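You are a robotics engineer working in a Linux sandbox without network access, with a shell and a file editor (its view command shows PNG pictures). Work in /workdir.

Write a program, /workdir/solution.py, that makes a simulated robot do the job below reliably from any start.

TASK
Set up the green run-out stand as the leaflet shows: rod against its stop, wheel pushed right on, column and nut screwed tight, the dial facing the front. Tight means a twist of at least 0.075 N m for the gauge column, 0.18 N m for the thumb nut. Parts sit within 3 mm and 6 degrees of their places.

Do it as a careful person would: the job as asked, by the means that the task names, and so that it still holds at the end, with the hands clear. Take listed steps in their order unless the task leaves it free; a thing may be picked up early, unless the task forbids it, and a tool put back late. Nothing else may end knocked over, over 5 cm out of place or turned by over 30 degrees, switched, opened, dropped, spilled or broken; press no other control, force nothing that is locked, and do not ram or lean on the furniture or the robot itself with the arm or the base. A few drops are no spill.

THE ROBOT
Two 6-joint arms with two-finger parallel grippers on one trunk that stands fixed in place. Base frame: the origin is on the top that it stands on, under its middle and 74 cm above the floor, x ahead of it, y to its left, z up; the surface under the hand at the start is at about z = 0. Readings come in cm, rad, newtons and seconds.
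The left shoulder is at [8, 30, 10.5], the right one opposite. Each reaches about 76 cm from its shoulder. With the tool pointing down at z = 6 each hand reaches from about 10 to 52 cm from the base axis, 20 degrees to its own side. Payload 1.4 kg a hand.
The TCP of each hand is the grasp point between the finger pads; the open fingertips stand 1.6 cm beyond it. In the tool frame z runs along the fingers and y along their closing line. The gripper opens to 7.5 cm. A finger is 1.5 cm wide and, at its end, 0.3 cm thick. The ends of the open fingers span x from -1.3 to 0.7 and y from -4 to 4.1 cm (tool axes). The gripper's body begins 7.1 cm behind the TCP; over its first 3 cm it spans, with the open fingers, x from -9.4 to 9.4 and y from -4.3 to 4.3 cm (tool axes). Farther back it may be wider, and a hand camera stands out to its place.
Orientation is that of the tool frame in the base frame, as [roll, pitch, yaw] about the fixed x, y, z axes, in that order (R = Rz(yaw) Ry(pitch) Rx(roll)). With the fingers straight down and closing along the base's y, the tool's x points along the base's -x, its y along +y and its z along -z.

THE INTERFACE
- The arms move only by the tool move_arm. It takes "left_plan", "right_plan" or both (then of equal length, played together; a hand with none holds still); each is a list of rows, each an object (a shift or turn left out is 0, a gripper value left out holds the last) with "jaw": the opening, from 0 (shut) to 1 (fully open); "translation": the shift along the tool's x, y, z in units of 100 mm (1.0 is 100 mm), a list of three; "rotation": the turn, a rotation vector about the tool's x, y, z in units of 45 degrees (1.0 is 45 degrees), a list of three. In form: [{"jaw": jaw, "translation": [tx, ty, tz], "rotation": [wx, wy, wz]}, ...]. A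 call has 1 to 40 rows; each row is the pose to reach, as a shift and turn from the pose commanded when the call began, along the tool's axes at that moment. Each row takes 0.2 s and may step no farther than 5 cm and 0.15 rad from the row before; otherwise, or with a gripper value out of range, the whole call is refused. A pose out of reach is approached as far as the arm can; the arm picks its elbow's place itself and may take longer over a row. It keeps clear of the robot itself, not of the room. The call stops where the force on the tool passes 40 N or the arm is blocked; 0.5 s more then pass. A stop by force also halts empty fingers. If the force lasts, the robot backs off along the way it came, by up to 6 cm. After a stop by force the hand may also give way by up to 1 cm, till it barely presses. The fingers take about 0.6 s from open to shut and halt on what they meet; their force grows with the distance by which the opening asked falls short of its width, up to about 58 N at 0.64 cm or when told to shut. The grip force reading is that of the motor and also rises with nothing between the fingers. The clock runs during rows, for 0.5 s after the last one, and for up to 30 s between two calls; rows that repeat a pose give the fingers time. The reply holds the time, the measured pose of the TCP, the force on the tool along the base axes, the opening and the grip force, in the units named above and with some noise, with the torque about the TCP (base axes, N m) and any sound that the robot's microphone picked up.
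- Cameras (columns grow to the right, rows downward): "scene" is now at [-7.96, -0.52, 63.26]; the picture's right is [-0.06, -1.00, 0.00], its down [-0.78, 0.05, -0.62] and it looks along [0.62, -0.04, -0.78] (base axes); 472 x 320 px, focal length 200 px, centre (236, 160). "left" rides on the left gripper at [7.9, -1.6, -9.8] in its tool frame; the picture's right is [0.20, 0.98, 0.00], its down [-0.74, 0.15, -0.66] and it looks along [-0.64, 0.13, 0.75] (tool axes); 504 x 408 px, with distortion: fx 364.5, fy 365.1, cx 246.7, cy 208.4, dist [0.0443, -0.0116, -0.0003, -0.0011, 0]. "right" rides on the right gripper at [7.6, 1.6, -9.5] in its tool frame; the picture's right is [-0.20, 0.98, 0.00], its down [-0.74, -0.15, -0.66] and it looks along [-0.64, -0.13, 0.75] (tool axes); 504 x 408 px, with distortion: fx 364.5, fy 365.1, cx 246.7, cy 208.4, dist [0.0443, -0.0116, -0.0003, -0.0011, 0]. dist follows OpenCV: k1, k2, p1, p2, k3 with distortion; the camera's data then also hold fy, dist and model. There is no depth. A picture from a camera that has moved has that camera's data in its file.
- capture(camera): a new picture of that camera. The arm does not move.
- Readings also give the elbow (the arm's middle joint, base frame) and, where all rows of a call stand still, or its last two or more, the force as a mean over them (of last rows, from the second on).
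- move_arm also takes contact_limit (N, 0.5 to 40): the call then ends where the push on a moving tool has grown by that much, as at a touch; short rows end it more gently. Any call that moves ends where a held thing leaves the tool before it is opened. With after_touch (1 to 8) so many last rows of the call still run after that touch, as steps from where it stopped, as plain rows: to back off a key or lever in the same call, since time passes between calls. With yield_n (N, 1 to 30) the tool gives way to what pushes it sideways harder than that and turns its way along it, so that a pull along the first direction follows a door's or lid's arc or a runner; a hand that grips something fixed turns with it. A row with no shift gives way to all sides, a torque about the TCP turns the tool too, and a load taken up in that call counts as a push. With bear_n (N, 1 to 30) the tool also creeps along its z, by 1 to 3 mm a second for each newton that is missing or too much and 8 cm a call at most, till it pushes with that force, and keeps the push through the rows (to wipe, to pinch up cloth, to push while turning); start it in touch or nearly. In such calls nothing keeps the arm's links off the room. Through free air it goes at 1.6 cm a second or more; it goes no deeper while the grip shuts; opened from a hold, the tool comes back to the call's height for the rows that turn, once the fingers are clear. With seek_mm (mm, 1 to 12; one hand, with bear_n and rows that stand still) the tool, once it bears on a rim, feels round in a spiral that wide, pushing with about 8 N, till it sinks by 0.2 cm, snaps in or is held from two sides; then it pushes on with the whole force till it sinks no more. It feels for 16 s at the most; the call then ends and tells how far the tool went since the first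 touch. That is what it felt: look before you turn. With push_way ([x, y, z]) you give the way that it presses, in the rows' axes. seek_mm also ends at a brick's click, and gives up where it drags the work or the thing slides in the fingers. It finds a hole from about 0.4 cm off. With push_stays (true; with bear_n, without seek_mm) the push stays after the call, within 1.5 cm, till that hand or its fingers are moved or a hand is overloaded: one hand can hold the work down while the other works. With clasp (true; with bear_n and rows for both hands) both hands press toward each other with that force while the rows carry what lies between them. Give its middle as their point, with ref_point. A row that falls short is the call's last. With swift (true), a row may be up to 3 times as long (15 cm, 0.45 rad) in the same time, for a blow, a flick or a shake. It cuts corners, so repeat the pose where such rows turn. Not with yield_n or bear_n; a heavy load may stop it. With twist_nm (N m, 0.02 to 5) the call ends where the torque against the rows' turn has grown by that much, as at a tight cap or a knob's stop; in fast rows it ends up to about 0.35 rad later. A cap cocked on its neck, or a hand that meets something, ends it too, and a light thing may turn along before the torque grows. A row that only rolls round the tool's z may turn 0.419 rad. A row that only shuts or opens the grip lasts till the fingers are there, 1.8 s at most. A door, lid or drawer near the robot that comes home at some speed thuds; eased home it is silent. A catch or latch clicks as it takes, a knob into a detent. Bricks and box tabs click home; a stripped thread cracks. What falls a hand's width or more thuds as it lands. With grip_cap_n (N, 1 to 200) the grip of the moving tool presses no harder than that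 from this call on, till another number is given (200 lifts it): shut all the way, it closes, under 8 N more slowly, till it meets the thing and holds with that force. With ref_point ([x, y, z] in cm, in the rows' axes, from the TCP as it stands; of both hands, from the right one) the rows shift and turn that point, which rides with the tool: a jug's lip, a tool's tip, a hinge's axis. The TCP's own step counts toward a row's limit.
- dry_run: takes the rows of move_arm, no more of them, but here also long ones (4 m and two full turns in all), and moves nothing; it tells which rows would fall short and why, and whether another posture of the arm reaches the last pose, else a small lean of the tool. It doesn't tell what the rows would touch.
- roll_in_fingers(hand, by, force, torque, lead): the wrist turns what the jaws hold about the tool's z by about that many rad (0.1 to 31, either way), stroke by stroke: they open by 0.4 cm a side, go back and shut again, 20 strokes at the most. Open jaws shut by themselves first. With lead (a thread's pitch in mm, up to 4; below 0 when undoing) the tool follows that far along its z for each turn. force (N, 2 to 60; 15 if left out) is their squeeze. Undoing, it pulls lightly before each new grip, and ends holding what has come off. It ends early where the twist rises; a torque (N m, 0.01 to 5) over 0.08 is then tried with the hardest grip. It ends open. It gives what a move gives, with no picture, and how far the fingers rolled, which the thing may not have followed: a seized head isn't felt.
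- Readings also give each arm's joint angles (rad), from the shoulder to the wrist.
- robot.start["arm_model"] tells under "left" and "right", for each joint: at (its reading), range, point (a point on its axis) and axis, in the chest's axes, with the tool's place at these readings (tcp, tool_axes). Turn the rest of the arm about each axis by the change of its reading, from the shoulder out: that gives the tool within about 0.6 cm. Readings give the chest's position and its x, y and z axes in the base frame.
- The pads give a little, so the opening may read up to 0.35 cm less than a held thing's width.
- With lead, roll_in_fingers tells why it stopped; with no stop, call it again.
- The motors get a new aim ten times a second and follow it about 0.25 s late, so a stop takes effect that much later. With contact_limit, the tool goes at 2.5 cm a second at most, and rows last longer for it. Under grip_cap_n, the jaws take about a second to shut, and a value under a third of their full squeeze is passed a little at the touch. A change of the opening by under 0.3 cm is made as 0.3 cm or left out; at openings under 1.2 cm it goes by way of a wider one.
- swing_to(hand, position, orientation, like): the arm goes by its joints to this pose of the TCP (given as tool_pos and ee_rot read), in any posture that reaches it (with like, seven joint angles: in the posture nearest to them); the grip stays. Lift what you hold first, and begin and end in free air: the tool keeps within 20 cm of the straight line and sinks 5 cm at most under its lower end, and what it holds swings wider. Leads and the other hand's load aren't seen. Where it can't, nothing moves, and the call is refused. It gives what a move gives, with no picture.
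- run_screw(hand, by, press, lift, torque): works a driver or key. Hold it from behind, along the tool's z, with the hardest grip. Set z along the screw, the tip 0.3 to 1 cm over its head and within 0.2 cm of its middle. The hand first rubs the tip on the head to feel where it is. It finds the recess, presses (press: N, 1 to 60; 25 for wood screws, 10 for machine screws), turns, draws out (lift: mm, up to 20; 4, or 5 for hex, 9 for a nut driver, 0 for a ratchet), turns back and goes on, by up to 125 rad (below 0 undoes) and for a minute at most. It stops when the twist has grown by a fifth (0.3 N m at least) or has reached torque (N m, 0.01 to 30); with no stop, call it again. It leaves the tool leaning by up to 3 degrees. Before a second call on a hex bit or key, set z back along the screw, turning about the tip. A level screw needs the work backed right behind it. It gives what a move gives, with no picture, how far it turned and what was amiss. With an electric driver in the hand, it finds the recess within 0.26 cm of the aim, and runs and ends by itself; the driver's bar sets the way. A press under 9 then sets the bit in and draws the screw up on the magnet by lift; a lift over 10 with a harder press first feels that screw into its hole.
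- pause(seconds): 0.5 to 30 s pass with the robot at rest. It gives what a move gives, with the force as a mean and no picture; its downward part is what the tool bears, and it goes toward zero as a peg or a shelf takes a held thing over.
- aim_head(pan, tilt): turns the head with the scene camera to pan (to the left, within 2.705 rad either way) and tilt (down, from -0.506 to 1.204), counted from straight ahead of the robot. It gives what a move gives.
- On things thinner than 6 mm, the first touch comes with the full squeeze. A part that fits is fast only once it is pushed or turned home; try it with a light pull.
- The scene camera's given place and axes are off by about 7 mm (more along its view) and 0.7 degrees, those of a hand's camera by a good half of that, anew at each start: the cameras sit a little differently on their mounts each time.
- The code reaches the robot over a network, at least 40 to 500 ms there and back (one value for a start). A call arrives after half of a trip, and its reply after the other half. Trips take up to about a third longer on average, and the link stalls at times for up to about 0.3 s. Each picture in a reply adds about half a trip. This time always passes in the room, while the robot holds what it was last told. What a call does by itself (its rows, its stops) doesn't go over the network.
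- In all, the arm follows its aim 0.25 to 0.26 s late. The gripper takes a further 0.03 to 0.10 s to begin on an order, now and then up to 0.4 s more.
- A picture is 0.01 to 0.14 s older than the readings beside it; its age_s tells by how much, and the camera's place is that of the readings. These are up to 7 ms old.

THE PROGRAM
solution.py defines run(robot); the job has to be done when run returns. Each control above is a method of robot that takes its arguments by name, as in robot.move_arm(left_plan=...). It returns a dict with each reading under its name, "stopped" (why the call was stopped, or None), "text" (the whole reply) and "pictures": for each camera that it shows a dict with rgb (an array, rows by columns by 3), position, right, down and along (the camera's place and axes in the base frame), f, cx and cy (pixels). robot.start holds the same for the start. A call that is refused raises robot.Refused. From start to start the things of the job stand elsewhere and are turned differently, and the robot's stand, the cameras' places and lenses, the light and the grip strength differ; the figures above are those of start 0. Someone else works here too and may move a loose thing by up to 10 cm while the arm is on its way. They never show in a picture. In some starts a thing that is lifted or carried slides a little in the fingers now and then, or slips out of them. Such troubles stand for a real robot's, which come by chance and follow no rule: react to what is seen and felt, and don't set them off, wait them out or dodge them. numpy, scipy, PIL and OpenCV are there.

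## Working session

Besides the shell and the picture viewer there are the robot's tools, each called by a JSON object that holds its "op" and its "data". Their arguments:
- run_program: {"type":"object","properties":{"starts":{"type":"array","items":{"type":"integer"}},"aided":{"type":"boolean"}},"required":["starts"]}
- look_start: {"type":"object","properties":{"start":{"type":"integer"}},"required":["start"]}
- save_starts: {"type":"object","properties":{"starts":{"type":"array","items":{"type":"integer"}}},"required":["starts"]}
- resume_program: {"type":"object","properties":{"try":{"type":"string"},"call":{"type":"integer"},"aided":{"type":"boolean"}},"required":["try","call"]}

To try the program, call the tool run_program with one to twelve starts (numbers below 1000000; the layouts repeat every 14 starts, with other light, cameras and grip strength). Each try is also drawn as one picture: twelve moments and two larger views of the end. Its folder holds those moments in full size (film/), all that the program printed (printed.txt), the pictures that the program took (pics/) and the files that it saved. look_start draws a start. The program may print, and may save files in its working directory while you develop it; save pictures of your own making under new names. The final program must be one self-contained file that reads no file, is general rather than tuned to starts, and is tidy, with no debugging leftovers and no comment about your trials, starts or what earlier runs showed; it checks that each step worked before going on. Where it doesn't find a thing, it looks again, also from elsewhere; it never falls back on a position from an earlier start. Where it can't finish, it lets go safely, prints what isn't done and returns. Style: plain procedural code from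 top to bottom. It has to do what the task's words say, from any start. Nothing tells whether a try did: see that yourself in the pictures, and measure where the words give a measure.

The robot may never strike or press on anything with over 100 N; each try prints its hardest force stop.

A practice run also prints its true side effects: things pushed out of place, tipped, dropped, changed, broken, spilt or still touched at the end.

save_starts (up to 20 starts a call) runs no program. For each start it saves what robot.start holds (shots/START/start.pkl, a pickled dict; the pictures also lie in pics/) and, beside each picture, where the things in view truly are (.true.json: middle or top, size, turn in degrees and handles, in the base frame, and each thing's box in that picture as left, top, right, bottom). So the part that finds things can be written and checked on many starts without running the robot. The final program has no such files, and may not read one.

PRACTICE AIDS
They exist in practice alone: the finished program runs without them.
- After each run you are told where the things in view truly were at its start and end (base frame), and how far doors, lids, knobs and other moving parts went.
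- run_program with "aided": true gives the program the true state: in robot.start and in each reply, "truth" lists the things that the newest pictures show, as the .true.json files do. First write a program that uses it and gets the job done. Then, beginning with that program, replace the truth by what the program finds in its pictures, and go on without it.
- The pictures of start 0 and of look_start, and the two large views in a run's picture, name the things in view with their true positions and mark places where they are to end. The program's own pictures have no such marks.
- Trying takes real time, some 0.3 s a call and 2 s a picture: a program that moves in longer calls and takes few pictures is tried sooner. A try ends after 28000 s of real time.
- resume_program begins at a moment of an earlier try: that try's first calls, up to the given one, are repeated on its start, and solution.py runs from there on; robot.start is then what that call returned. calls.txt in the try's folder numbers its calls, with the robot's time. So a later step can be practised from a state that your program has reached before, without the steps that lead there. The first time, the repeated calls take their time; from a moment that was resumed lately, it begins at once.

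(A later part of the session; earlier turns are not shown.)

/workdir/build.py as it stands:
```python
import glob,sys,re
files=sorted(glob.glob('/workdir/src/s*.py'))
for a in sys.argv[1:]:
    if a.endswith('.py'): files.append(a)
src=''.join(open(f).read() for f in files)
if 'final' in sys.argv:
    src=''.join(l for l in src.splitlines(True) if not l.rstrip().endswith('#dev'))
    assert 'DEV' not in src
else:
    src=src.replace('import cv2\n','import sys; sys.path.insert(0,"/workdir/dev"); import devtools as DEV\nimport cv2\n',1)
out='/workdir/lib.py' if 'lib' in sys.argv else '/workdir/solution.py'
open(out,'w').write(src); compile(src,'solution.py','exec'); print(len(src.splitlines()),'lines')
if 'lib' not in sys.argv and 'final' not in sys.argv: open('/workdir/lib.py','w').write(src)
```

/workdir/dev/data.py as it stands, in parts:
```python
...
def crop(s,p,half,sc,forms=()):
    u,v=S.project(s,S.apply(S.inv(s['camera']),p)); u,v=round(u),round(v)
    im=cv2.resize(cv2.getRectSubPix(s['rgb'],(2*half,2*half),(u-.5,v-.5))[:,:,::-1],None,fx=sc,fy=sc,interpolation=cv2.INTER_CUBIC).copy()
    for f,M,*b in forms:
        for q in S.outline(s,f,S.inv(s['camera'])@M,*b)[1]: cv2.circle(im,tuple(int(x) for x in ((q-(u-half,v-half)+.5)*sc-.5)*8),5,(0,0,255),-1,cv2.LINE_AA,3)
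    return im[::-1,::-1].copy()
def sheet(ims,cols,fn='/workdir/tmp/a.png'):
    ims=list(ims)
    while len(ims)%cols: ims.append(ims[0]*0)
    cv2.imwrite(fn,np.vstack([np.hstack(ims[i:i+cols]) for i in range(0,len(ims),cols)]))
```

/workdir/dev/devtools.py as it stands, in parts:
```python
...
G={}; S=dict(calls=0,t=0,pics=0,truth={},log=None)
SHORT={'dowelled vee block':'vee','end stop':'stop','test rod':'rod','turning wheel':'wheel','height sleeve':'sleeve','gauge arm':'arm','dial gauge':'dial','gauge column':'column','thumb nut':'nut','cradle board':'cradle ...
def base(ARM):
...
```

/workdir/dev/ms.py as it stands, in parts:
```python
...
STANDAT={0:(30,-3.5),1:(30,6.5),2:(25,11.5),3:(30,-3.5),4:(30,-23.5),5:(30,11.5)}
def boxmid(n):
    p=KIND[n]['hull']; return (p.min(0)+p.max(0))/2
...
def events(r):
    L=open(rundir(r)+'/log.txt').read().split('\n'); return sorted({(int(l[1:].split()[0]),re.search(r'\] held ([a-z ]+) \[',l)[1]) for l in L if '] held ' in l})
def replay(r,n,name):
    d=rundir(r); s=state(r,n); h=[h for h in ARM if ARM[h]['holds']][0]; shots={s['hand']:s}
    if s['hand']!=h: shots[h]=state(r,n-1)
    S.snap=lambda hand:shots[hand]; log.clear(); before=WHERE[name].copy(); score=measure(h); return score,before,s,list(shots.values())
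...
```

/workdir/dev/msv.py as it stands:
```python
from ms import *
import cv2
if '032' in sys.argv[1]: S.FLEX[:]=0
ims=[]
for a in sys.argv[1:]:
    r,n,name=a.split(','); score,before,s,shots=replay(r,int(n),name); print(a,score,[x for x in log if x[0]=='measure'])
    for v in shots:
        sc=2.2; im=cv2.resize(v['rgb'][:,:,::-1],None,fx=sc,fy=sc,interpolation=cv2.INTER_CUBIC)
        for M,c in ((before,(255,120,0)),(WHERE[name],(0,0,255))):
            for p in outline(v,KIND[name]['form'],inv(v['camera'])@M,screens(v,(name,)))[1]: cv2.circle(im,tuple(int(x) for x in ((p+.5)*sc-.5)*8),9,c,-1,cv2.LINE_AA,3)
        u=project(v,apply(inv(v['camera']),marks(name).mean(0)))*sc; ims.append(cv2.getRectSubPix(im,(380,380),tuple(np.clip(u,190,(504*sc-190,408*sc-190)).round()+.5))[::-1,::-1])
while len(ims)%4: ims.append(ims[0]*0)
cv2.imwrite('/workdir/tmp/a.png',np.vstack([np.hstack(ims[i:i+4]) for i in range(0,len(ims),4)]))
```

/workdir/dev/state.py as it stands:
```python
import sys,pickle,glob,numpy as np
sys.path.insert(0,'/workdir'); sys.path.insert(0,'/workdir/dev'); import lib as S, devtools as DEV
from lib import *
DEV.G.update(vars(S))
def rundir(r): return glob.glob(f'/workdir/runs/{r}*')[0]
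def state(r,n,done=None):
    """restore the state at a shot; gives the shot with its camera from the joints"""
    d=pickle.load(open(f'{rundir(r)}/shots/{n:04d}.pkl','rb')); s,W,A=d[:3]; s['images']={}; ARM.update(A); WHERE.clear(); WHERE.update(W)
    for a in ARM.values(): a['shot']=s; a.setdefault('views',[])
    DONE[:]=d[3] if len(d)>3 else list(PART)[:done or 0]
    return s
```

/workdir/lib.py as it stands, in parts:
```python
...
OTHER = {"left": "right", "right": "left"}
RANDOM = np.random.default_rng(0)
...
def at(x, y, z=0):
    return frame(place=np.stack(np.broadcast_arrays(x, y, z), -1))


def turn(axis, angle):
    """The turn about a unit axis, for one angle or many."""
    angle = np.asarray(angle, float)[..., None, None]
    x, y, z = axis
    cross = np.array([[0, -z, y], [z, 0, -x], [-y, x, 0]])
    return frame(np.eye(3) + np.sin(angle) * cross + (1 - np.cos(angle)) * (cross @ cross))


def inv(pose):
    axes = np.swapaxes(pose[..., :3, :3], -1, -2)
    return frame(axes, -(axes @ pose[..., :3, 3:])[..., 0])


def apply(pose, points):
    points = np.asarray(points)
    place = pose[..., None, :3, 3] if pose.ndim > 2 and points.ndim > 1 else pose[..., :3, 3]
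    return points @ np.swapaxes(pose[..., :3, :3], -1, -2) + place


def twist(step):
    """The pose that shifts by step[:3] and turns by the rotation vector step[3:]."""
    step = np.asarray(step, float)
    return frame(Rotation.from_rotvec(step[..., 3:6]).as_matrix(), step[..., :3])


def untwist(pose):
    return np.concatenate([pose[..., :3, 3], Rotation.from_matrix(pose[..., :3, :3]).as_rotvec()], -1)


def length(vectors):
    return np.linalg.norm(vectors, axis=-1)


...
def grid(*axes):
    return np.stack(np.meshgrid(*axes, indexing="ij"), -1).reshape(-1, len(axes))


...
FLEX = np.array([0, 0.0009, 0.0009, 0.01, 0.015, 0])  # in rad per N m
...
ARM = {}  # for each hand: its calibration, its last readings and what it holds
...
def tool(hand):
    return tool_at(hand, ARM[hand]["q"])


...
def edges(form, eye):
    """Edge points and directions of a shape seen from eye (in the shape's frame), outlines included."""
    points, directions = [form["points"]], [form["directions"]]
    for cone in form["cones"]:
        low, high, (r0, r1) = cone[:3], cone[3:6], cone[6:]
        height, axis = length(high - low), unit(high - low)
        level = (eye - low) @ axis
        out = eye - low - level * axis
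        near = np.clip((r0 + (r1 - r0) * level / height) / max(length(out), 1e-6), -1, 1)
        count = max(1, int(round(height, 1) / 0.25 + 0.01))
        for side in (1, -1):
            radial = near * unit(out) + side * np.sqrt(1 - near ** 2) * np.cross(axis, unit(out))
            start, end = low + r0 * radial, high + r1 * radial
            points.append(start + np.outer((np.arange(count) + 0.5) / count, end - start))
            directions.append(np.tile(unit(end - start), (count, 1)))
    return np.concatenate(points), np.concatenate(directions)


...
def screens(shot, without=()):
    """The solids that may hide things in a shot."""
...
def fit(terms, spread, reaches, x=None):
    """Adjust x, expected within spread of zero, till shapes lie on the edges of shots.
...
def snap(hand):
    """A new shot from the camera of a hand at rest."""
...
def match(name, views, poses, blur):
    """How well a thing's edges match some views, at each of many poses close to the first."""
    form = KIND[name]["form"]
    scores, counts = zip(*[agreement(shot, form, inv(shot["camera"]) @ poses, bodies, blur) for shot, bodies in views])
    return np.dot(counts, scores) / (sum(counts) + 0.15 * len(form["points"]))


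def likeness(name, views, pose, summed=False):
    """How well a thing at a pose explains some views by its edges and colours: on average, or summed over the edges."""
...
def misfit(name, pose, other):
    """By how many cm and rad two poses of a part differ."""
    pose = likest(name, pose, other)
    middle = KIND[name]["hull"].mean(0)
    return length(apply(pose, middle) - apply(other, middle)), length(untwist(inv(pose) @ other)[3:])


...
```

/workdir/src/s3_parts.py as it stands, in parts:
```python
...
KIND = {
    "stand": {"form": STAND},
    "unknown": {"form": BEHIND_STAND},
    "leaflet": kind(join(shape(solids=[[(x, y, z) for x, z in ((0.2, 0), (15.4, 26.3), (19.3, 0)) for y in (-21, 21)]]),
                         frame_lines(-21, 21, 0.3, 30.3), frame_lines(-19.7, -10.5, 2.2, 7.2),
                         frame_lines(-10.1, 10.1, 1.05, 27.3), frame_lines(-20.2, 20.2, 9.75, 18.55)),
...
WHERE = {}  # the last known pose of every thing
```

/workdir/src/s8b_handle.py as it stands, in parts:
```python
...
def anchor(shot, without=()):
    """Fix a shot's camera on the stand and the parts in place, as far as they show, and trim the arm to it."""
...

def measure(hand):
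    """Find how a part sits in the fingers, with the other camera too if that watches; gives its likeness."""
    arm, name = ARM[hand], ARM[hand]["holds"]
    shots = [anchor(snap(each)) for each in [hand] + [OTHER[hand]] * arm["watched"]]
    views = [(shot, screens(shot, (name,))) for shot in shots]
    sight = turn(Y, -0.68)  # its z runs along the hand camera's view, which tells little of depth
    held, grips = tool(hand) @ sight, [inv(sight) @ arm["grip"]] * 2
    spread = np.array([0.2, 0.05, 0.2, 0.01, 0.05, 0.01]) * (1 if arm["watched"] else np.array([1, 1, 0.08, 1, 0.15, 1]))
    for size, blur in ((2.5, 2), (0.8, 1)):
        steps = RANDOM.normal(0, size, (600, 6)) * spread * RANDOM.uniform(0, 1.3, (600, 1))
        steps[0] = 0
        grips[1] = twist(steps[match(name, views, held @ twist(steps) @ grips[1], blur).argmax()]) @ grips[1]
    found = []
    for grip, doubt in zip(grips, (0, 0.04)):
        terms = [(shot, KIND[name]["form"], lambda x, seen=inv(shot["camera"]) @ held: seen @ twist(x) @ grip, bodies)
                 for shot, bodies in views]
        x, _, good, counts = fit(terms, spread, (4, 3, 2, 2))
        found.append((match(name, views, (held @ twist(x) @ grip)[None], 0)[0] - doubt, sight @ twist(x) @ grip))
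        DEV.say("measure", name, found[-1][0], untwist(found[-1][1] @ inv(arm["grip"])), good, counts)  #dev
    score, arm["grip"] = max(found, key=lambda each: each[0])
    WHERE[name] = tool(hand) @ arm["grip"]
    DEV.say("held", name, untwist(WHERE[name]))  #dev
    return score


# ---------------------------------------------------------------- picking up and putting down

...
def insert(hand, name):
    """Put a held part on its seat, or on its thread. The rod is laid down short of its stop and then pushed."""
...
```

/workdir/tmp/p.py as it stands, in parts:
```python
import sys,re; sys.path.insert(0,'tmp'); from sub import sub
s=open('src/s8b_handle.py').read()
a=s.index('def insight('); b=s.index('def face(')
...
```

```bash
cd /workdir && export OMP_NUM_THREADS=1 OPENBLAS_NUM_THREADS=1 && python - <<'E'
import sys; sys.path.insert(0,'tmp'); from sub import sub
s=open('src/s8b_handle.py').read()
a=s.index('def measure(hand):'); b=s.index('# ---------------------------------------------------------------- picking up')
s=s[:a]+'''def slides(name, views, pose, grip):
    """The likeliest ways, each unlike the others, in which a part may have slid and tilted between the pads."""
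    radius = length(apply(grip, KIND[name]["hull"])[:, ::2]).max()
    shifts = np.r_[[0 * Z], grid(np.arange(-1.5, 1.51, 0.12), [-0.1, 0.1], np.arange(-1.5, 1.51, 0.12))]
    steps, scores = [], []
    for tilt in np.arange(-8, 9) * min(0.06, 0.25 / radius):
        steps.append(np.c_[shifts, np.outer(np.full(len(shifts), tilt), Y)])
        scores.append(match(name, views, pose @ at(*shifts.T) @ turn(Y, tilt) @ grip, 1.5))
    steps = np.concatenate(steps)
    sized = steps * (1, 1, 1, 0, radius / 1.5, 0)
    scores = np.concatenate(scores) - 0.06 * length(sized)
    for _ in range(4):
        best = scores.argmax()
        yield twist(steps[best]) @ grip
        scores[length(sized - sized[best]) < 0.35] = -1


def measure(hand):
    """Find how a part sits in the fingers, with the other camera too if that watches; gives its likeness."""
    arm, name = ARM[hand], ARM[hand]["holds"]
    shots = [anchor(snap(each)) for each in [hand] + [OTHER[hand]] * arm["watched"]]
    views, pose, found = [(shot, screens(shot, (name,))) for shot in shots], tool(hand), []
    for grip in [arm["grip"], *slides(name, views, pose, arm["grip"])]:
        terms = [(shot, KIND[name]["form"], lambda x, seen=inv(shot["camera"]) @ pose: seen @ twist(x) @ grip, bodies)
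                 for shot, bodies in views]
        spread = np.array([0.2, 0.05, 0.2, 0.01, 0.05, 0.01]) * (1 if arm["watched"] else 0.3)
        grip = twist(fit(terms, spread, (4, 3, 2, 2))[0]) @ grip
        score, (shift, angle) = match(name, views, (pose @ grip)[None], 0)[0], misfit(name, grip, arm["grip"])
        found.append((score - (0.05 if arm["watched"] else 0.2) * (shift + 3 * angle), score, grip))
        DEV.say("measure", name, score, untwist(grip @ inv(arm["grip"])))  #dev
    _, score, arm["grip"] = max(found, key=lambda each: each[0])
    WHERE[name] = pose @ arm["grip"]
    DEV.say("held", name, untwist(WHERE[name]))  #dev
    return score


'''+s[b:]
open('src/s8b_handle.py','w').write(s)
sub('s2','count = max(1, int(round(height, 1) / 0.25 + 0.01))','count = int(np.clip(round(height, 1) / 0.25 + 0.01, 1, 32))')
E
python build.py lib; cd dev; cat > ms2.py <<'E'
# robustness of measure against slides
from ms import *
import time
S.FLEX[:]=0; rng=np.random.default_rng(1); tot=[]
for r in sys.argv[1:]:
    for n,name in events(r):
        t=time.process_time(); score,before,s,shots=replay(r,n,name); t=time.process_time()-t; ref=WHERE[name].copy(); h=[h for h in ARM if ARM[h]['holds']][0]; g=ARM[h]['grip'].copy(); p=apply(ref,boxmid(name))
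        T=[np.array(t['centre'])-(*STANDAT[int(r.split('start')[1])%14],0) for t in s['truth'] if DEV.SHORT.get(t['name'])==name.split()[-1]]; T=sorted(T,key=lambda t:length(t-p))
        S.anchor,keep=(lambda s:s),S.anchor; out=[]
        for k in range(6):
            ARM[h]['grip']=twist(rng.uniform(-1,1,6)*(.9,0,.9,0,.1 if name=='rod' else .25,0))@g; sc=measure(h); m=misfit(name,WHERE[name],ref); out.append(f"{m[0]:.2f}"+('!%.2f'%sc if m[0]>.12 or m[1]>.05 else '')); tot.append((len(shots),m[0]>.12 or m[1]>.05))
        S.anchor=keep
        print(r[-1],n,name.ljust(10),len(shots),round(score,2),'moved',np.round(misfit(name,before,ref),2),'err',(p-T[0]).round(2) if T else None,*out,f'{t:.1f}s')
tot=np.array(tot); print([tot[tot[:,0]==k,1].mean() for k in (1,2)])
E
time python ms2.py 032_start1 032_start2 032_start3 032_start4 032_start5
```

```text
1973 lines
1 110 vee        2 0.75 moved [0.03 0.01] err [0.02 0.06 0.03] 0.02 0.02 0.01 0.02 0.01 0.02 0.2s
1 240 second vee 2 0.78 moved [0.29 0.  ] err [ 0.03 -0.03 -0.05] 0.01 0.01 0.01 0.01 0.01 0.01 0.3s
1 276 stop       2 0.63 moved [0.11 0.01] err [-0.01 -0.01 -0.02] 0.01 0.04 0.01 0.03 0.02 0.04 0.3s
1 309 rod        2 0.59 moved [0.36 0.03] err [ 0.19  0.14 -0.39] 0.92!0.57 0.33!0.58 0.62!0.57 0.61!0.52 0.68!0.58 0.47!0.55 0.3s
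1 349 rod        2 0.66 moved [0.7  0.08] err [ 0.01 -0.04 -0.02] 0.06 0.04 0.08 0.22!0.69 0.04 0.15!0.69 0.3s
1 382 wheel      1 0.6 moved [0.25 0.  ] err [ 0.06 -0.03 -0.  ] 0.53!0.45 0.45!0.62 0.11 0.60!0.61 0.42!0.60 0.49!0.60 0.2s
1 417 column     1 0.32 moved [0.22 0.  ] err [-0.21 -0.4   0.03] 0.57!0.44 0.57!0.44 0.53!0.43 1.17!0.19 0.45!0.46 0.43!0.46 0.2s
1 447 column     2 0.55 moved [0.16 0.02] err [ 0.01  0.06 -0.02] 0.03 0.02 0.03 0.02 0.02 0.03 0.4s
1 567 sleeve     2 0.73 moved [0.47 0.01] err [-0.07 -0.   -0.04] 0.02 0.02 0.07 0.08 0.08 0.02 0.3s
1 607 arm        2 0.78 moved [0.18 0.01] err [ 0.   -0.02 -0.03] 0.02 0.03 0.03 0.03 0.03 0.02 0.4s
1 651 nut        2 0.56 moved [0.55 0.05] err [-0.09 -0.   -0.02] 0.08 0.10 0.09!0.56 0.09 0.09!0.56 0.01 0.3s
1 665 nut        2 0.58 moved [0.59 0.  ] err [ 0.01 -0.03 -0.04] 0.11 0.11 0.07 0.11 0.06!0.58 0.11 0.3s
1 677 nut        2 0.59 moved [0.51 0.  ] err [ 0.04 -0.04  0.11] 0.08 0.09 0.08 0.08 0.08 0.08 0.3s
1 689 nut        2 0.56 moved [0.58 0.03] err [-0.04 -0.11  0.09] 0.07 0.08 0.10 0.08 0.02 0.10 0.3s
1 702 nut        2 0.59 moved [0.52 0.01] err [-0.05 -0.09  0.09] 0.04 0.09 0.03 0.09 0.03 0.09 0.3s
2 115 vee        2 0.71 moved [0.05 0.02] err [-0.02  0.04  0.01] 0.02 0.02 0.01 0.02 0.00 0.02 0.2s
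3 118 vee        2 0.71 moved [0.13 0.01] err [ 0.02  0.01 -0.05] 0.02 0.02 0.02 0.02 0.03 0.00 0.2s
3 195 second vee 2 0.61 moved [0.28 0.02] err [ 0.03  0.01 -0.01] 0.00 0.00 0.00 0.00 0.00 0.00 0.3s
3 230 stop       2 0.63 moved [0.1  0.02] err [ 0.04  0.03 -0.03] 0.02 0.01 0.01 0.01 0.01 0.02 0.3s
3 264 rod        2 0.68 moved [0.43 0.01] err [-0.   -0.07 -0.01] 0.07 0.07 0.08 0.06 0.08 0.08 0.3s
3 305 wheel      1 0.57 moved [0.54 0.01] err [ 0.21 -0.29 -0.18] 0.10 0.08 0.17!0.61 0.09 0.10 0.19!0.61 0.1s
3 342 column     1 0.61 moved [0.04 0.  ] err [ 0.03 -0.05 -0.1 ] 0.76!0.24 0.56!0.46 1.00!0.20 1.23!0.51 0.43!0.44 0.52!0.45 0.1s
3 368 column     1 0.45 moved [0.08 0.  ] err [ 0.06 -0.09  0.01] 0.51!0.42 0.40!0.30 0.70!0.45 0.51!0.45 0.31!0.36 0.55!0.45 0.2s
3 398 column     2 0.52 moved [0.16 0.01] err [ 0.02  0.03 -0.  ] 0.01 0.02 0.02 0.03 0.03 0.02 0.4s
3 525 sleeve     2 0.66 moved [0.22 0.02] err [ 0.01 -0.04 -0.06] 0.13!0.68 0.02 0.03 0.02 0.02 0.06 0.3s
3 568 arm        1 0.63 moved [0.02 0.  ] err [ 0.08 -0.2   0.02] 0.38!0.57 0.50!0.57 0.30!0.55 0.54!0.48 0.20!0.46 0.37!0.55 0.1s
3 595 arm        2 0.67 moved [0.17 0.01] err [-0.11 -0.02  0.01] 0.01 0.02 0.01 0.01 0.14!0.67 0.03 0.3s
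3 630 nut        2 0.28 moved [0.3  0.05] err [0.06 0.02 0.39] 0.04!0.26 0.26!0.28 0.27!0.28 0.08!0.26 0.12!0.26 0.21!0.30 0.3s
3 818 dial       1 0.31 moved [0.04 0.  ] err [ 0.2  -0.31  0.03] 0.84!0.14 0.63!0.26 0.41!0.33 0.93!0.09 0.15!0.39 0.39!0.28 0.2s
3 850 dial       2 0.44 moved [0.06 0.02] err [0.18 0.09 0.16] 0.08 0.14!0.43 0.21!0.43 0.12 0.07 0.08 0.4s
3 883 dial       2 0.48 moved [0.16 0.03] err [ 0.14 -0.01 -0.  ] 0.18!0.47 0.20!0.42 0.20!0.45 0.20!0.44 0.24!0.45 0.19!0.46 0.5s
4 122 vee        2 0.74 moved [0.34 0.04] err [0.03 0.03 0.03] 0.01 0.01 0.01 0.01 0.01 0.01 0.2s
4 157 second vee 2 0.74 moved [0.03 0.01] err [0.06 0.06 0.04] 0.00 0.00 0.00 0.00 0.00 0.00 0.3s
4 189 stop       2 0.67 moved [0.14 0.05] err [-0.04  0.03  0.1 ] 0.03 0.05 0.07 0.07 0.06 0.07 0.3s
4 224 rod        1 0.58 moved [0.32 0.01] err [ 0.18 -0.02 -0.23] 0.28!0.60 0.12 0.51!0.56 0.99!0.61 0.91!0.56 0.40!0.59 0.1s
5 106 vee        2 0.6 moved [0.14 0.  ] err [-0.04 -0.01  0.03] 0.00 0.00 0.00 0.00 0.01 0.00 0.2s
5 148 second vee 2 0.63 moved [0.18 0.01] err [-0.    0.05 -0.01] 0.01 0.01 0.01 0.01 0.01 0.01 0.2s
5 181 stop       2 0.59 moved [0.25 0.01] err [ 0.03  0.01 -0.04] 0.01 0.03 0.01 0.06 0.01 0.01 0.2s
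5 220 rod        2 0.74 moved [0.18 0.01] err [-0.12 -0.05 -0.02] 0.12!0.73 0.12!0.74 0.12!0.73 0.12!0.74 0.12!0.73 0.12!0.74 0.3s
[np.float64(0.875), np.float64(0.1774193548387097)]
real	0m49.184s
user	0m48.762s
sys	0m0.165s
```

```bash
cd /workdir/dev && export OMP_NUM_THREADS=1 OPENBLAS_NUM_THREADS=1 && python msv.py 032_start1,309,rod 032_start3,630,nut 032_start3,850,dial 032_start1,417,column 032_start3,305,wheel | cut -c1-600
```

```text
032_start1,309,rod 0.5943116520463714 [('measure', 'rod', np.float64(0.5743271861219168), array([-0.077, -0.008, -0.051,  0.   , -0.   , -0.001])), ('measure', 'rod', np.float64(0.5743271861219168), array([-0.077, -0.008, -0.051,  0.   , -0.   , -0.001])), ('measure', 'rod', np.float64(0.5810885797588492), array([-0.401,  0.091,  0.323,  0.   , -0.044,  0.005])), ('measure', 'rod', np.float64(0.5943116520463714), array([ 0.14 ,  0.095,  0.378,  0.   , -0.031,  0.008])), ('measure', 'rod', np.float64(0.49438655506917345), array([ 0.209,  0.108,  0.434, -0.   , -0.053,  0.005]))]
032_start3,630,nut 0.2817517235600875 [('measure', 'nut', np.float64(0.14186723661898207), array([ 0.094,  0.015, -0.015, -0.   , -0.018, -0.   ])), ('measure', 'nut', np.float64(0.25848228941483), array([ 0.278,  0.1  , -0.19 , -0.   , -0.23 ,  0.   ])), ('measure', 'nut', np.float64(0.2817517235600875), array([-0.179,  0.064, -0.447,  0.002,  0.049, -0.   ])), ('measure', 'nut', np.float64(0.2101783766994122), array([-0.418, -0.111,  0.064,  0.   , -0.062,  0.   ])), ('measure', 'nut', np.float64(0.22555736494781095), array([ 0.352, -0.101,  0.047, -0.001, -0.372,  0.   ]))]
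032_start3,850,dial 0.4397899835191606 [('measure', 'dial', np.float64(0.4397899835191606), array([-0.019, -0.01 ,  0.065, -0.002,  0.017,  0.004])), ('measure', 'dial', np.float64(0.4397899835191606), array([-0.019, -0.01 ,  0.065, -0.002,  0.017,  0.004])), ('measure', 'dial', np.float64(0.4214450886287423), array([-0.022, -0.079,  0.073, -0.009,  0.029, -0.007])), ('measure', 'dial', np.float64(0.402559810304503), array([ 0.218, -0.108,  0.133, -0.005,  0.006,  0.001])), ('measure', 'dial', np.float64(0.3823761210745319), array([ 0.16 ,  0.104,  0.186, -0.001,  0.007,  0.001]))]
032_start1,417,column 0.31918611543381264 [('measure', 'column', np.float64(0.22733038471591088), array([-0.002,  0.012,  0.007, -0.001,  0.002,  0.   ])), ('measure', 'column', np.float64(0.3785380691874261), array([-0.276, -0.102,  0.921,  0.   ,  0.007, -0.   ])), ('measure', 'column', np.float64(0.31918611543381264), array([ 0.062,  0.086,  0.012,  0.001, -0.001, -0.001])), ('measure', 'column', np.float64(0.2599872751179753), array([-0.09 , -0.107,  0.418,  0.001, -0.039, -0.001])), ('measure', 'column', np.float64(0.3214247678888255), array([-0.327, -0.097,  1.141, -0.   ,  0.075,  0.   
032_start3,305,wheel 0.5683427890845104 [('measure', 'wheel', np.float64(0.44780928513099405), array([-0.013,  0.002,  0.016, -0.   , -0.003,  0.   ])), ('measure', 'wheel', np.float64(0.5119179290273915), array([-0.018,  0.002,  0.028, -0.   , -0.063,  0.   ])), ('measure', 'wheel', np.float64(0.5683427890845104), array([-0.311,  0.09 ,  0.305,  0.   ,  0.002,  0.   ])), ('measure', 'wheel', np.float64(0.5122046348376151), array([-0.542,  0.103,  0.511, -0.   ,  0.055,  0.   ])), ('measure', 'wheel', np.float64(0.39770346520275907), array([ 0.17 , -0.101, -0.295,  0.   , -0.063,  0.   ]))]
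```

View /workdir/tmp/a.png

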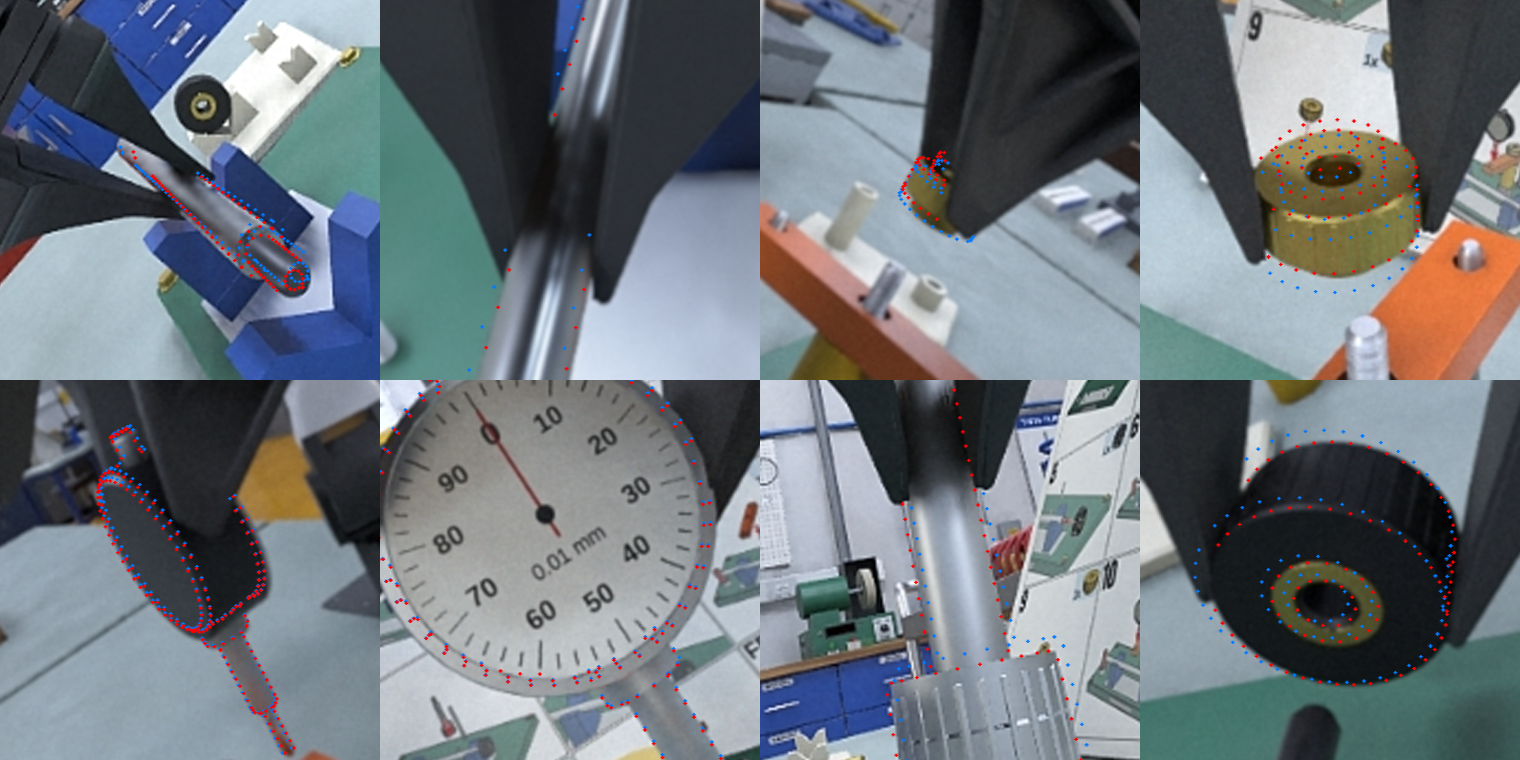

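```bash
cd /workdir && export OMP_NUM_THREADS=1 OPENBLAS_NUM_THREADS=1 && python - <<'E'
import sys; sys.path.insert(0,'tmp'); from sub import sub
s=open('src/s8b_handle.py').read()
a=s.index('def slides('); b=s.index('def measure(hand):')
s=s[:a]+'''def slides(name, views, pose, grip):
    """The likeliest ways, each unlike the others, in which a part may have slid and tilted between the pads."""
    radius = length(apply(grip, KIND[name]["hull"])[:, ::2]).max()
    cells, tilts = np.arange(-10, 11) * 0.15, np.arange(-7, 8) * min(0.07, 0.3 / radius)
    steps = grid([0], tilts, [0], cells, [0], cells)[:, [3, 4, 5, 0, 1, 2]]
    sized = steps * (1, 1, 1, 0, radius / 1.5, 0)
    scores = np.concatenate([match(name, views, pose @ twist(some[abs(some).sum(1).argmin(), None].repeat(1, 0)) @ grip, 3) * 0
                             if False else match(name, views, pose @ twist(np.r_[some[None, len(some) // 2], some]) @ grip, 3)[1:]
                             for some in np.split(steps, len(tilts))]) - 0.03 * length(sized)
    for _ in range(5):
        best = scores.argmax()
        scores[length(sized - sized[best]) < 0.4] = -1
        near = twist(steps[best] + RANDOM.normal(0, 1, (500, 6)) * (0.1, 0.1, 0.1, 0.005, 0.15 / radius, 0.005)) @ grip
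        yield near[match(name, views, pose @ near, 1.5).argmax()]


'''+s[b:]
s=s.replace('''match(name, views, pose @ twist(some[abs(some).sum(1).argmin(), None].repeat(1, 0)) @ grip, 3) * 0
                             if False else ''','')
open('src/s8b_handle.py','w').write(s)
E
python build.py lib; cd dev; sed -i "s/,\*out,f'{t:.1f}s')/,h[0],'y %.2f'%apply(g,KIND[name]['middle']*(name=='vee' or name=='second vee')+ (inv(g)[:3,3]*np.array([name=='arm',0,name!='arm' and name!='dial'])))[1],*out,f'{t:.1f}s')/" ms2.py;  time python ms2.py 032_start1 032_start2 032_start3 032_start4 032_start5
```

```text
1971 lines
1 110 vee        2 0.75 moved [0.03 0.01] err [0.02 0.07 0.03] l y 0.03 0.01 0.01 0.01 0.01 0.00 0.00 0.2s
1 240 second vee 2 0.78 moved [0.29 0.01] err [ 0.03 -0.03 -0.05] r y -0.01 0.00 0.01 0.00 0.01 0.01 0.00 0.2s
1 276 stop       2 0.63 moved [0.11 0.01] err [-0.01 -0.02 -0.02] r y -0.02 0.00 0.00 0.00 0.01 0.00 0.00 0.2s
1 309 rod        2 0.59 moved [0.39 0.03] err [ 0.19  0.13 -0.43] l y 0.09 1.14!0.57 0.41!0.60 0.17!0.59 0.73!0.59 1.11!0.58 0.43!0.60 0.3s
1 349 rod        2 0.7 moved [0.73 0.08] err [-0.01 -0.09 -0.05] l y 0.02 0.11 0.25!0.69 0.01 0.07 0.04 0.01 0.3s
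1 382 wheel      1 0.64 moved [0.28 0.02] err [ 0.09 -0.09 -0.03] l y 0.02 0.21!0.61 0.39!0.67 0.34!0.58 0.33!0.66 0.20!0.64 0.10 0.1s
1 417 column     1 0.46 moved [0.43 0.03] err [-0.02 -0.04  0.05] r y -0.01 0.05 0.19!0.50 0.25!0.47 1.24!0.13 0.13!0.44 0.15!0.47 0.2s
1 447 column     2 0.56 moved [0.16 0.02] err [ 0.    0.06 -0.02] l y -0.02 0.02 0.02 0.02 0.01 0.01 0.02 0.3s
1 567 sleeve     2 0.73 moved [0.46 0.01] err [-0.05  0.01 -0.05] l y -0.01 0.01 0.01 0.01 0.00 0.01 0.01 0.3s
1 607 arm        2 0.79 moved [0.18 0.01] err [ 0.   -0.02 -0.03] r y 0.00 0.00 0.02 0.03 0.01 0.03 0.03 0.3s
1 651 nut        2 0.58 moved [0.53 0.03] err [-0.05  0.05 -0.01] l y 0.01 0.03 0.03 0.03 0.03 0.01 0.00 0.3s
1 665 nut        2 0.58 moved [0.57 0.01] err [ 0.   -0.03 -0.02] l y 0.05 0.06 0.02 0.04 0.02 0.05 0.05 0.3s
1 677 nut        2 0.57 moved [0.51 0.  ] err [ 0.01 -0.11  0.12] l y -0.01 0.05 0.01 0.04 0.06 0.02 0.04 0.3s
1 689 nut        2 0.56 moved [0.56 0.02] err [-0.01 -0.07  0.1 ] l y -0.01 0.01 0.04 0.06 0.04 0.01 0.04 0.3s
1 702 nut        2 0.57 moved [0.51 0.01] err [-0.08 -0.11  0.1 ] l y 0.03 0.05 0.04 0.02 0.02 0.04 0.02 0.3s
2 115 vee        2 0.71 moved [0.05 0.02] err [-0.02  0.05  0.01] l y 0.02 0.00 0.00 0.00 0.01 0.00 0.01 0.2s
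3 118 vee        2 0.71 moved [0.13 0.  ] err [ 0.01  0.01 -0.04] l y 0.00 0.01 0.00 0.00 0.01 0.01 0.00 0.2s
3 195 second vee 2 0.61 moved [0.28 0.02] err [ 0.03  0.   -0.01] r y -0.00 0.00 0.00 0.00 0.00 0.00 0.01 0.2s
3 230 stop       2 0.65 moved [0.09 0.02] err [ 0.03  0.03 -0.02] r y 0.03 0.01 0.01 0.01 0.01 0.00 0.01 0.2s
3 264 rod        2 0.67 moved [0.43 0.01] err [-0.02 -0.04 -0.03] l y 0.01 0.02 0.05 0.04 0.03 0.04 0.04 0.3s
3 305 wheel      1 0.6 moved [0.42 0.02] err [ 0.1  -0.18 -0.13] l y 0.02 0.35!0.60 0.21!0.62 0.08 0.10 0.38!0.55 0.05 0.1s
3 342 column     1 0.63 moved [0.07 0.01] err [ 0.01 -0.02 -0.12] r y -0.02 0.10 0.04 0.06 0.17!0.59 0.04 0.05 0.1s
3 368 column     1 0.45 moved [0.08 0.  ] err [ 0.06 -0.09  0.01] r y 0.00 0.11 0.25!0.42 0.27!0.48 0.04 0.09 0.23!0.49 0.2s
3 398 column     2 0.52 moved [0.16 0.01] err [0.01 0.02 0.  ] r y 0.01 0.00 0.01 0.01 0.01 0.01 0.00 0.4s
3 525 sleeve     2 0.66 moved [0.22 0.02] err [ 0.01 -0.05 -0.06] r y 0.01 0.01 0.00 0.01 0.00 0.01 0.00 0.3s
3 568 arm        1 0.63 moved [0.02 0.  ] err [ 0.08 -0.2   0.02] r y -0.00 0.11 0.07 0.10 0.52!0.55 0.17!0.62 0.08 0.1s
3 595 arm        2 0.67 moved [0.17 0.01] err [-0.11 -0.02  0.01] r y 0.01 0.01 0.01 0.01 0.01 0.01 0.01 0.3s
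3 630 nut        2 0.29 moved [0.35 0.03] err [ 0.07 -0.03  0.44] r y 0.02 0.29!0.28 0.51!0.24 0.05 0.07 0.11 0.02 0.3s
3 818 dial       1 0.31 moved [0.04 0.  ] err [ 0.2  -0.31  0.03] r y -0.01 0.84!0.14 0.75!0.20 0.13!0.37 0.93!0.09 0.15!0.36 0.27!0.33 0.2s
3 850 dial       2 0.45 moved [0.16 0.02] err [0.19 0.19 0.1 ] r y 0.10 0.07 0.07 0.05 0.07 0.02 0.06 0.4s
3 883 dial       2 0.52 moved [0.19 0.05] err [ 0.18  0.04 -0.04] r y -0.04 0.05 0.16!0.49 0.05 0.05 0.01 0.09 0.5s
4 122 vee        2 0.74 moved [0.34 0.04] err [0.03 0.03 0.04] r y -0.02 0.00 0.00 0.00 0.00 0.00 0.00 0.2s
4 157 second vee 2 0.74 moved [0.03 0.01] err [0.06 0.05 0.04] r y 0.01 0.00 0.00 0.00 0.00 0.00 0.01 0.2s
4 189 stop       2 0.66 moved [0.12 0.03] err [-0.03  0.02  0.05] r y 0.00 0.04 0.01 0.01 0.01 0.01 0.01 0.3s
4 224 rod        1 0.58 moved [0.32 0.01] err [ 0.18 -0.02 -0.23] l y 0.01 0.52!0.59 0.62!0.58 0.76!0.61 0.69!0.49 1.27!0.62 0.44!0.56 0.1s
5 106 vee        2 0.6 moved [0.14 0.  ] err [-0.04 -0.01  0.03] l y 0.00 0.00 0.00 0.00 0.00 0.00 0.00 0.2s
5 148 second vee 2 0.63 moved [0.17 0.01] err [-0.    0.05 -0.  ] l y 0.00 0.00 0.01 0.01 0.00 0.01 0.01 0.2s
5 181 stop       2 0.59 moved [0.25 0.01] err [ 0.03  0.01 -0.04] r y -0.01 0.00 0.03 0.00 0.01 0.00 0.00 0.2s
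5 220 rod        2 0.77 moved [0.22 0.01] err [-0.03 -0.03 -0.04] l y 0.01 0.02 0.02 0.00 0.05 0.00 0.05 0.2s
[np.float64(0.6458333333333334), np.float64(0.053763440860215055)]
real	0m43.234s
user	0m42.953s
sys	0m0.193s
```

```bash
cd /workdir/dev && export OMP_NUM_THREADS=1 OPENBLAS_NUM_THREADS=1 && cat > t.py <<'E'
from ms import *
from data import crop,sheet
S.FLEX[:]=0
score,before,s,shots=replay('032_start3',630,'nut'); P=WHERE['nut'].copy()
t=[t for t in s['truth'] if t['name']=='thumb nut'][0]; print(t); T=at(*(np.array(t['centre'])-(30,-3.5,.8)))
print(untwist(before),untwist(P),untwist(T), [a for a in log if a[0]=='anchor'])
f=KIND['nut']['form']
sheet([crop(v,apply(P,.8*Z),70,3,[(f,M,screens(v,('nut',)))]) for v in shots for M in (before,P,T)],3)
E
python t.py
```

```text
{'name': 'thumb nut', 'centre': [36.7, -3.3, 15.2], 'size': [2.8, 2.8, 1.6], 'yaw': 18.0, 'tilt': 1, 'foot_top_z': [14.4, 16.0]}
[ 6.721  0.191 16.077 -1.203  2.889  0.009] [ 6.627  0.033 16.114 -1.127  2.686  0.152] [ 6.7  0.2 14.4  0.   0.   0. ] [('anchor', 'right', array([-0.096, -0.044,  0.165,  0.003,  0.002,  0.001]), array([99, 29,  0, 12,  1,  0, 17, 24, 52]), array([119,  30,   0,  22,   9,   0,  33,  24,  89])), ('anchor', 'left', array([ 0.149, -0.052, -0.055,  0.   ,  0.002, -0.001]), array([80,  0,  0,  0,  0, 12, 17, 35, 86]), array([101,   0,   0,   0,   0,  18,  34,  35, 109]))]
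```

View /workdir/tmp/a.png

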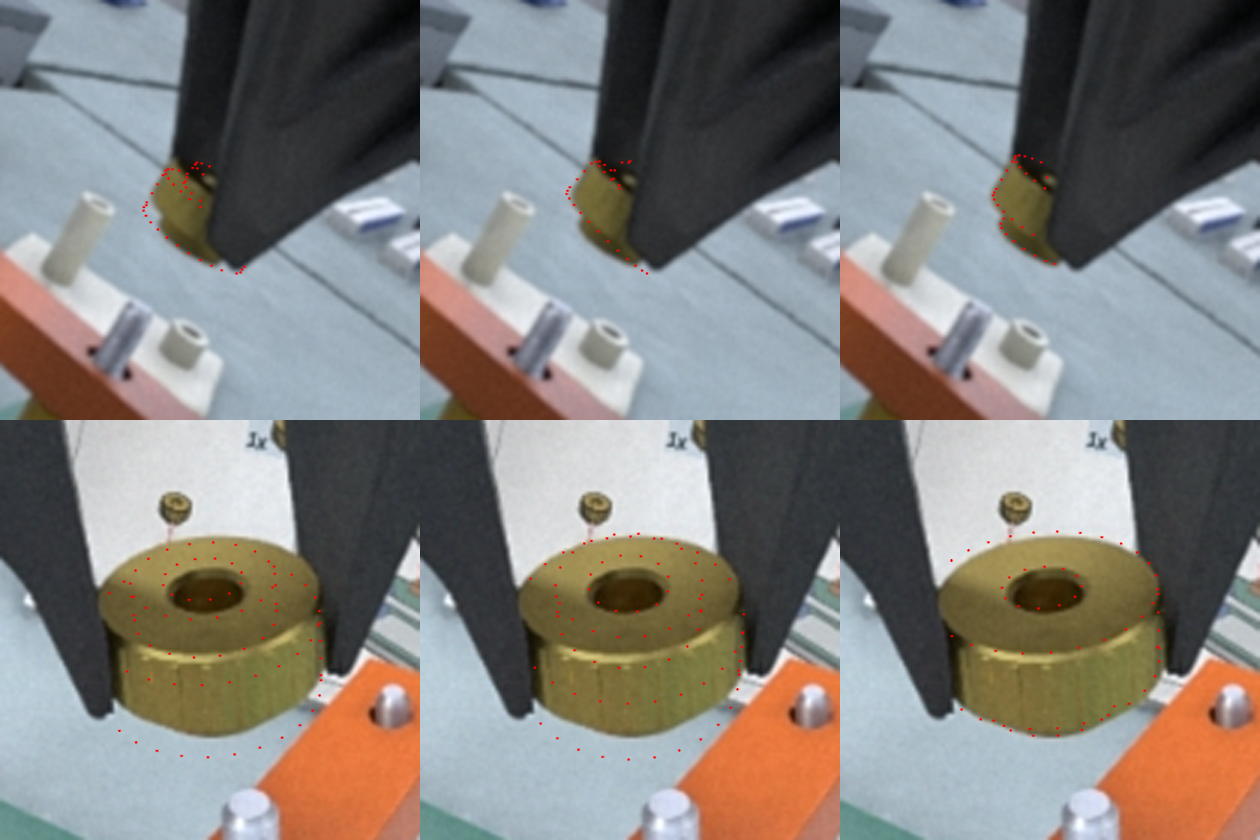

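```bash
cd /workdir/dev && export OMP_NUM_THREADS=1 OPENBLAS_NUM_THREADS=1 && cat fv.py && python fv.py 032_start1,382,wheel 032_start3,305,wheel 032_start4,224,rod 032_start1,308,rod 032_start3,629,nut 032_start3,849,dial
```

```text
# draw the views that face would choose
from state import *
import time,cv2
def draw(v,name):
    im=np.full((408,504,3),255,np.uint8); g=grid(np.arange(3,408,6),np.arange(3,504,6)); ways=np.c_[(g[:,1]-v['cx'])/v['f'],(g[:,0]-v['cy'])/v['f'],np.ones(len(g))]@v['camera'][:3,:3].T; eye=v['camera'][:3,3]
    hid=hidden(screens(v,tuple(WHERE)),eye,eye+ways*80).reshape(68,84); im[cv2.resize(hid.astype(np.uint8),(504,408),interpolation=0)>0]=190
    for k,M in WHERE.items():
        for p in outline(v,KIND[k]['form'],inv(v['camera'])@M,screens(v,(k,)))[1]: cv2.circle(im,tuple(int(x) for x in p),2,(0,0,255) if k==name else (0,120,0),-1)
    return cv2.resize(im[::-1,::-1],None,fx=.6,fy=.6,interpolation=cv2.INTER_AREA)
ims=[]
def trav(h,q,jaw=None): ARM[h]['q']=q; ARM[h]['opening']=OPEN; return True
S.travel=trav
for a in sys.argv[1:]:
    r,n,name=a.split(','); s=state(r,int(n)); t=time.process_time(); hold=[h for h in ARM if ARM[h]['holds']]
    if hold:
        h=hold[0]; v=[pretend(h,ARM[h]['q'],s)]; ARM[OTHER[h]]['q']=np.array([0,-0.35,1.45,1.3,np.pi/2,0]); ok=face(OTHER[h],name,v,17,.25,7); v.append(pretend(OTHER[h],ARM[OTHER[h]]['q'],s))
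    else:
        h=s['hand']; v=[]
        for i in range(2): ok=face(h,name,v,19); v.append(pretend(h,ARM[h]['q'],s))
    print(a,ok,round(time.process_time()-t,1),[round(insight(x,name)[0],2) for x in v],np.sqrt(np.diag(np.linalg.inv(np.eye(6)/4+sum(insight(x,name)[1] for x in v))))*CAMERA_SPREAD); ims+=[draw(x,name) for x in v]
while len(ims)%4: ims.append(ims[0]*0)
cv2.imwrite('/workdir/tmp/a.png',np.vstack([np.hstack(ims[i:i+4]) for i in range(0,len(ims),4)]))
032_start1,382,wheel True 3.0 [np.float64(0.92), np.float64(0.9)] [0.042 0.048 0.049 0.009 0.012 0.009]
032_start3,305,wheel True 2.2 [np.float64(0.9), np.float64(0.85)] [0.039 0.056 0.046 0.01  0.012 0.01 ]
032_start4,224,rod True 0.5 [np.float64(0.45), np.float64(0.91)] [0.046 0.081 0.044 0.003 0.012 0.003]
032_start1,308,rod True 1.7 [np.float64(0.33), np.float64(0.82)] [0.045 0.154 0.052 0.004 0.012 0.004]
032_start3,629,nut True 1.9 [np.float64(0.87), np.float64(0.64)] [0.066 0.065 0.056 0.011 0.011 0.012]
032_start3,849,dial True 1.0 [np.float64(0.94), np.float64(0.97)] [0.054 0.066 0.058 0.004 0.006 0.008]
```

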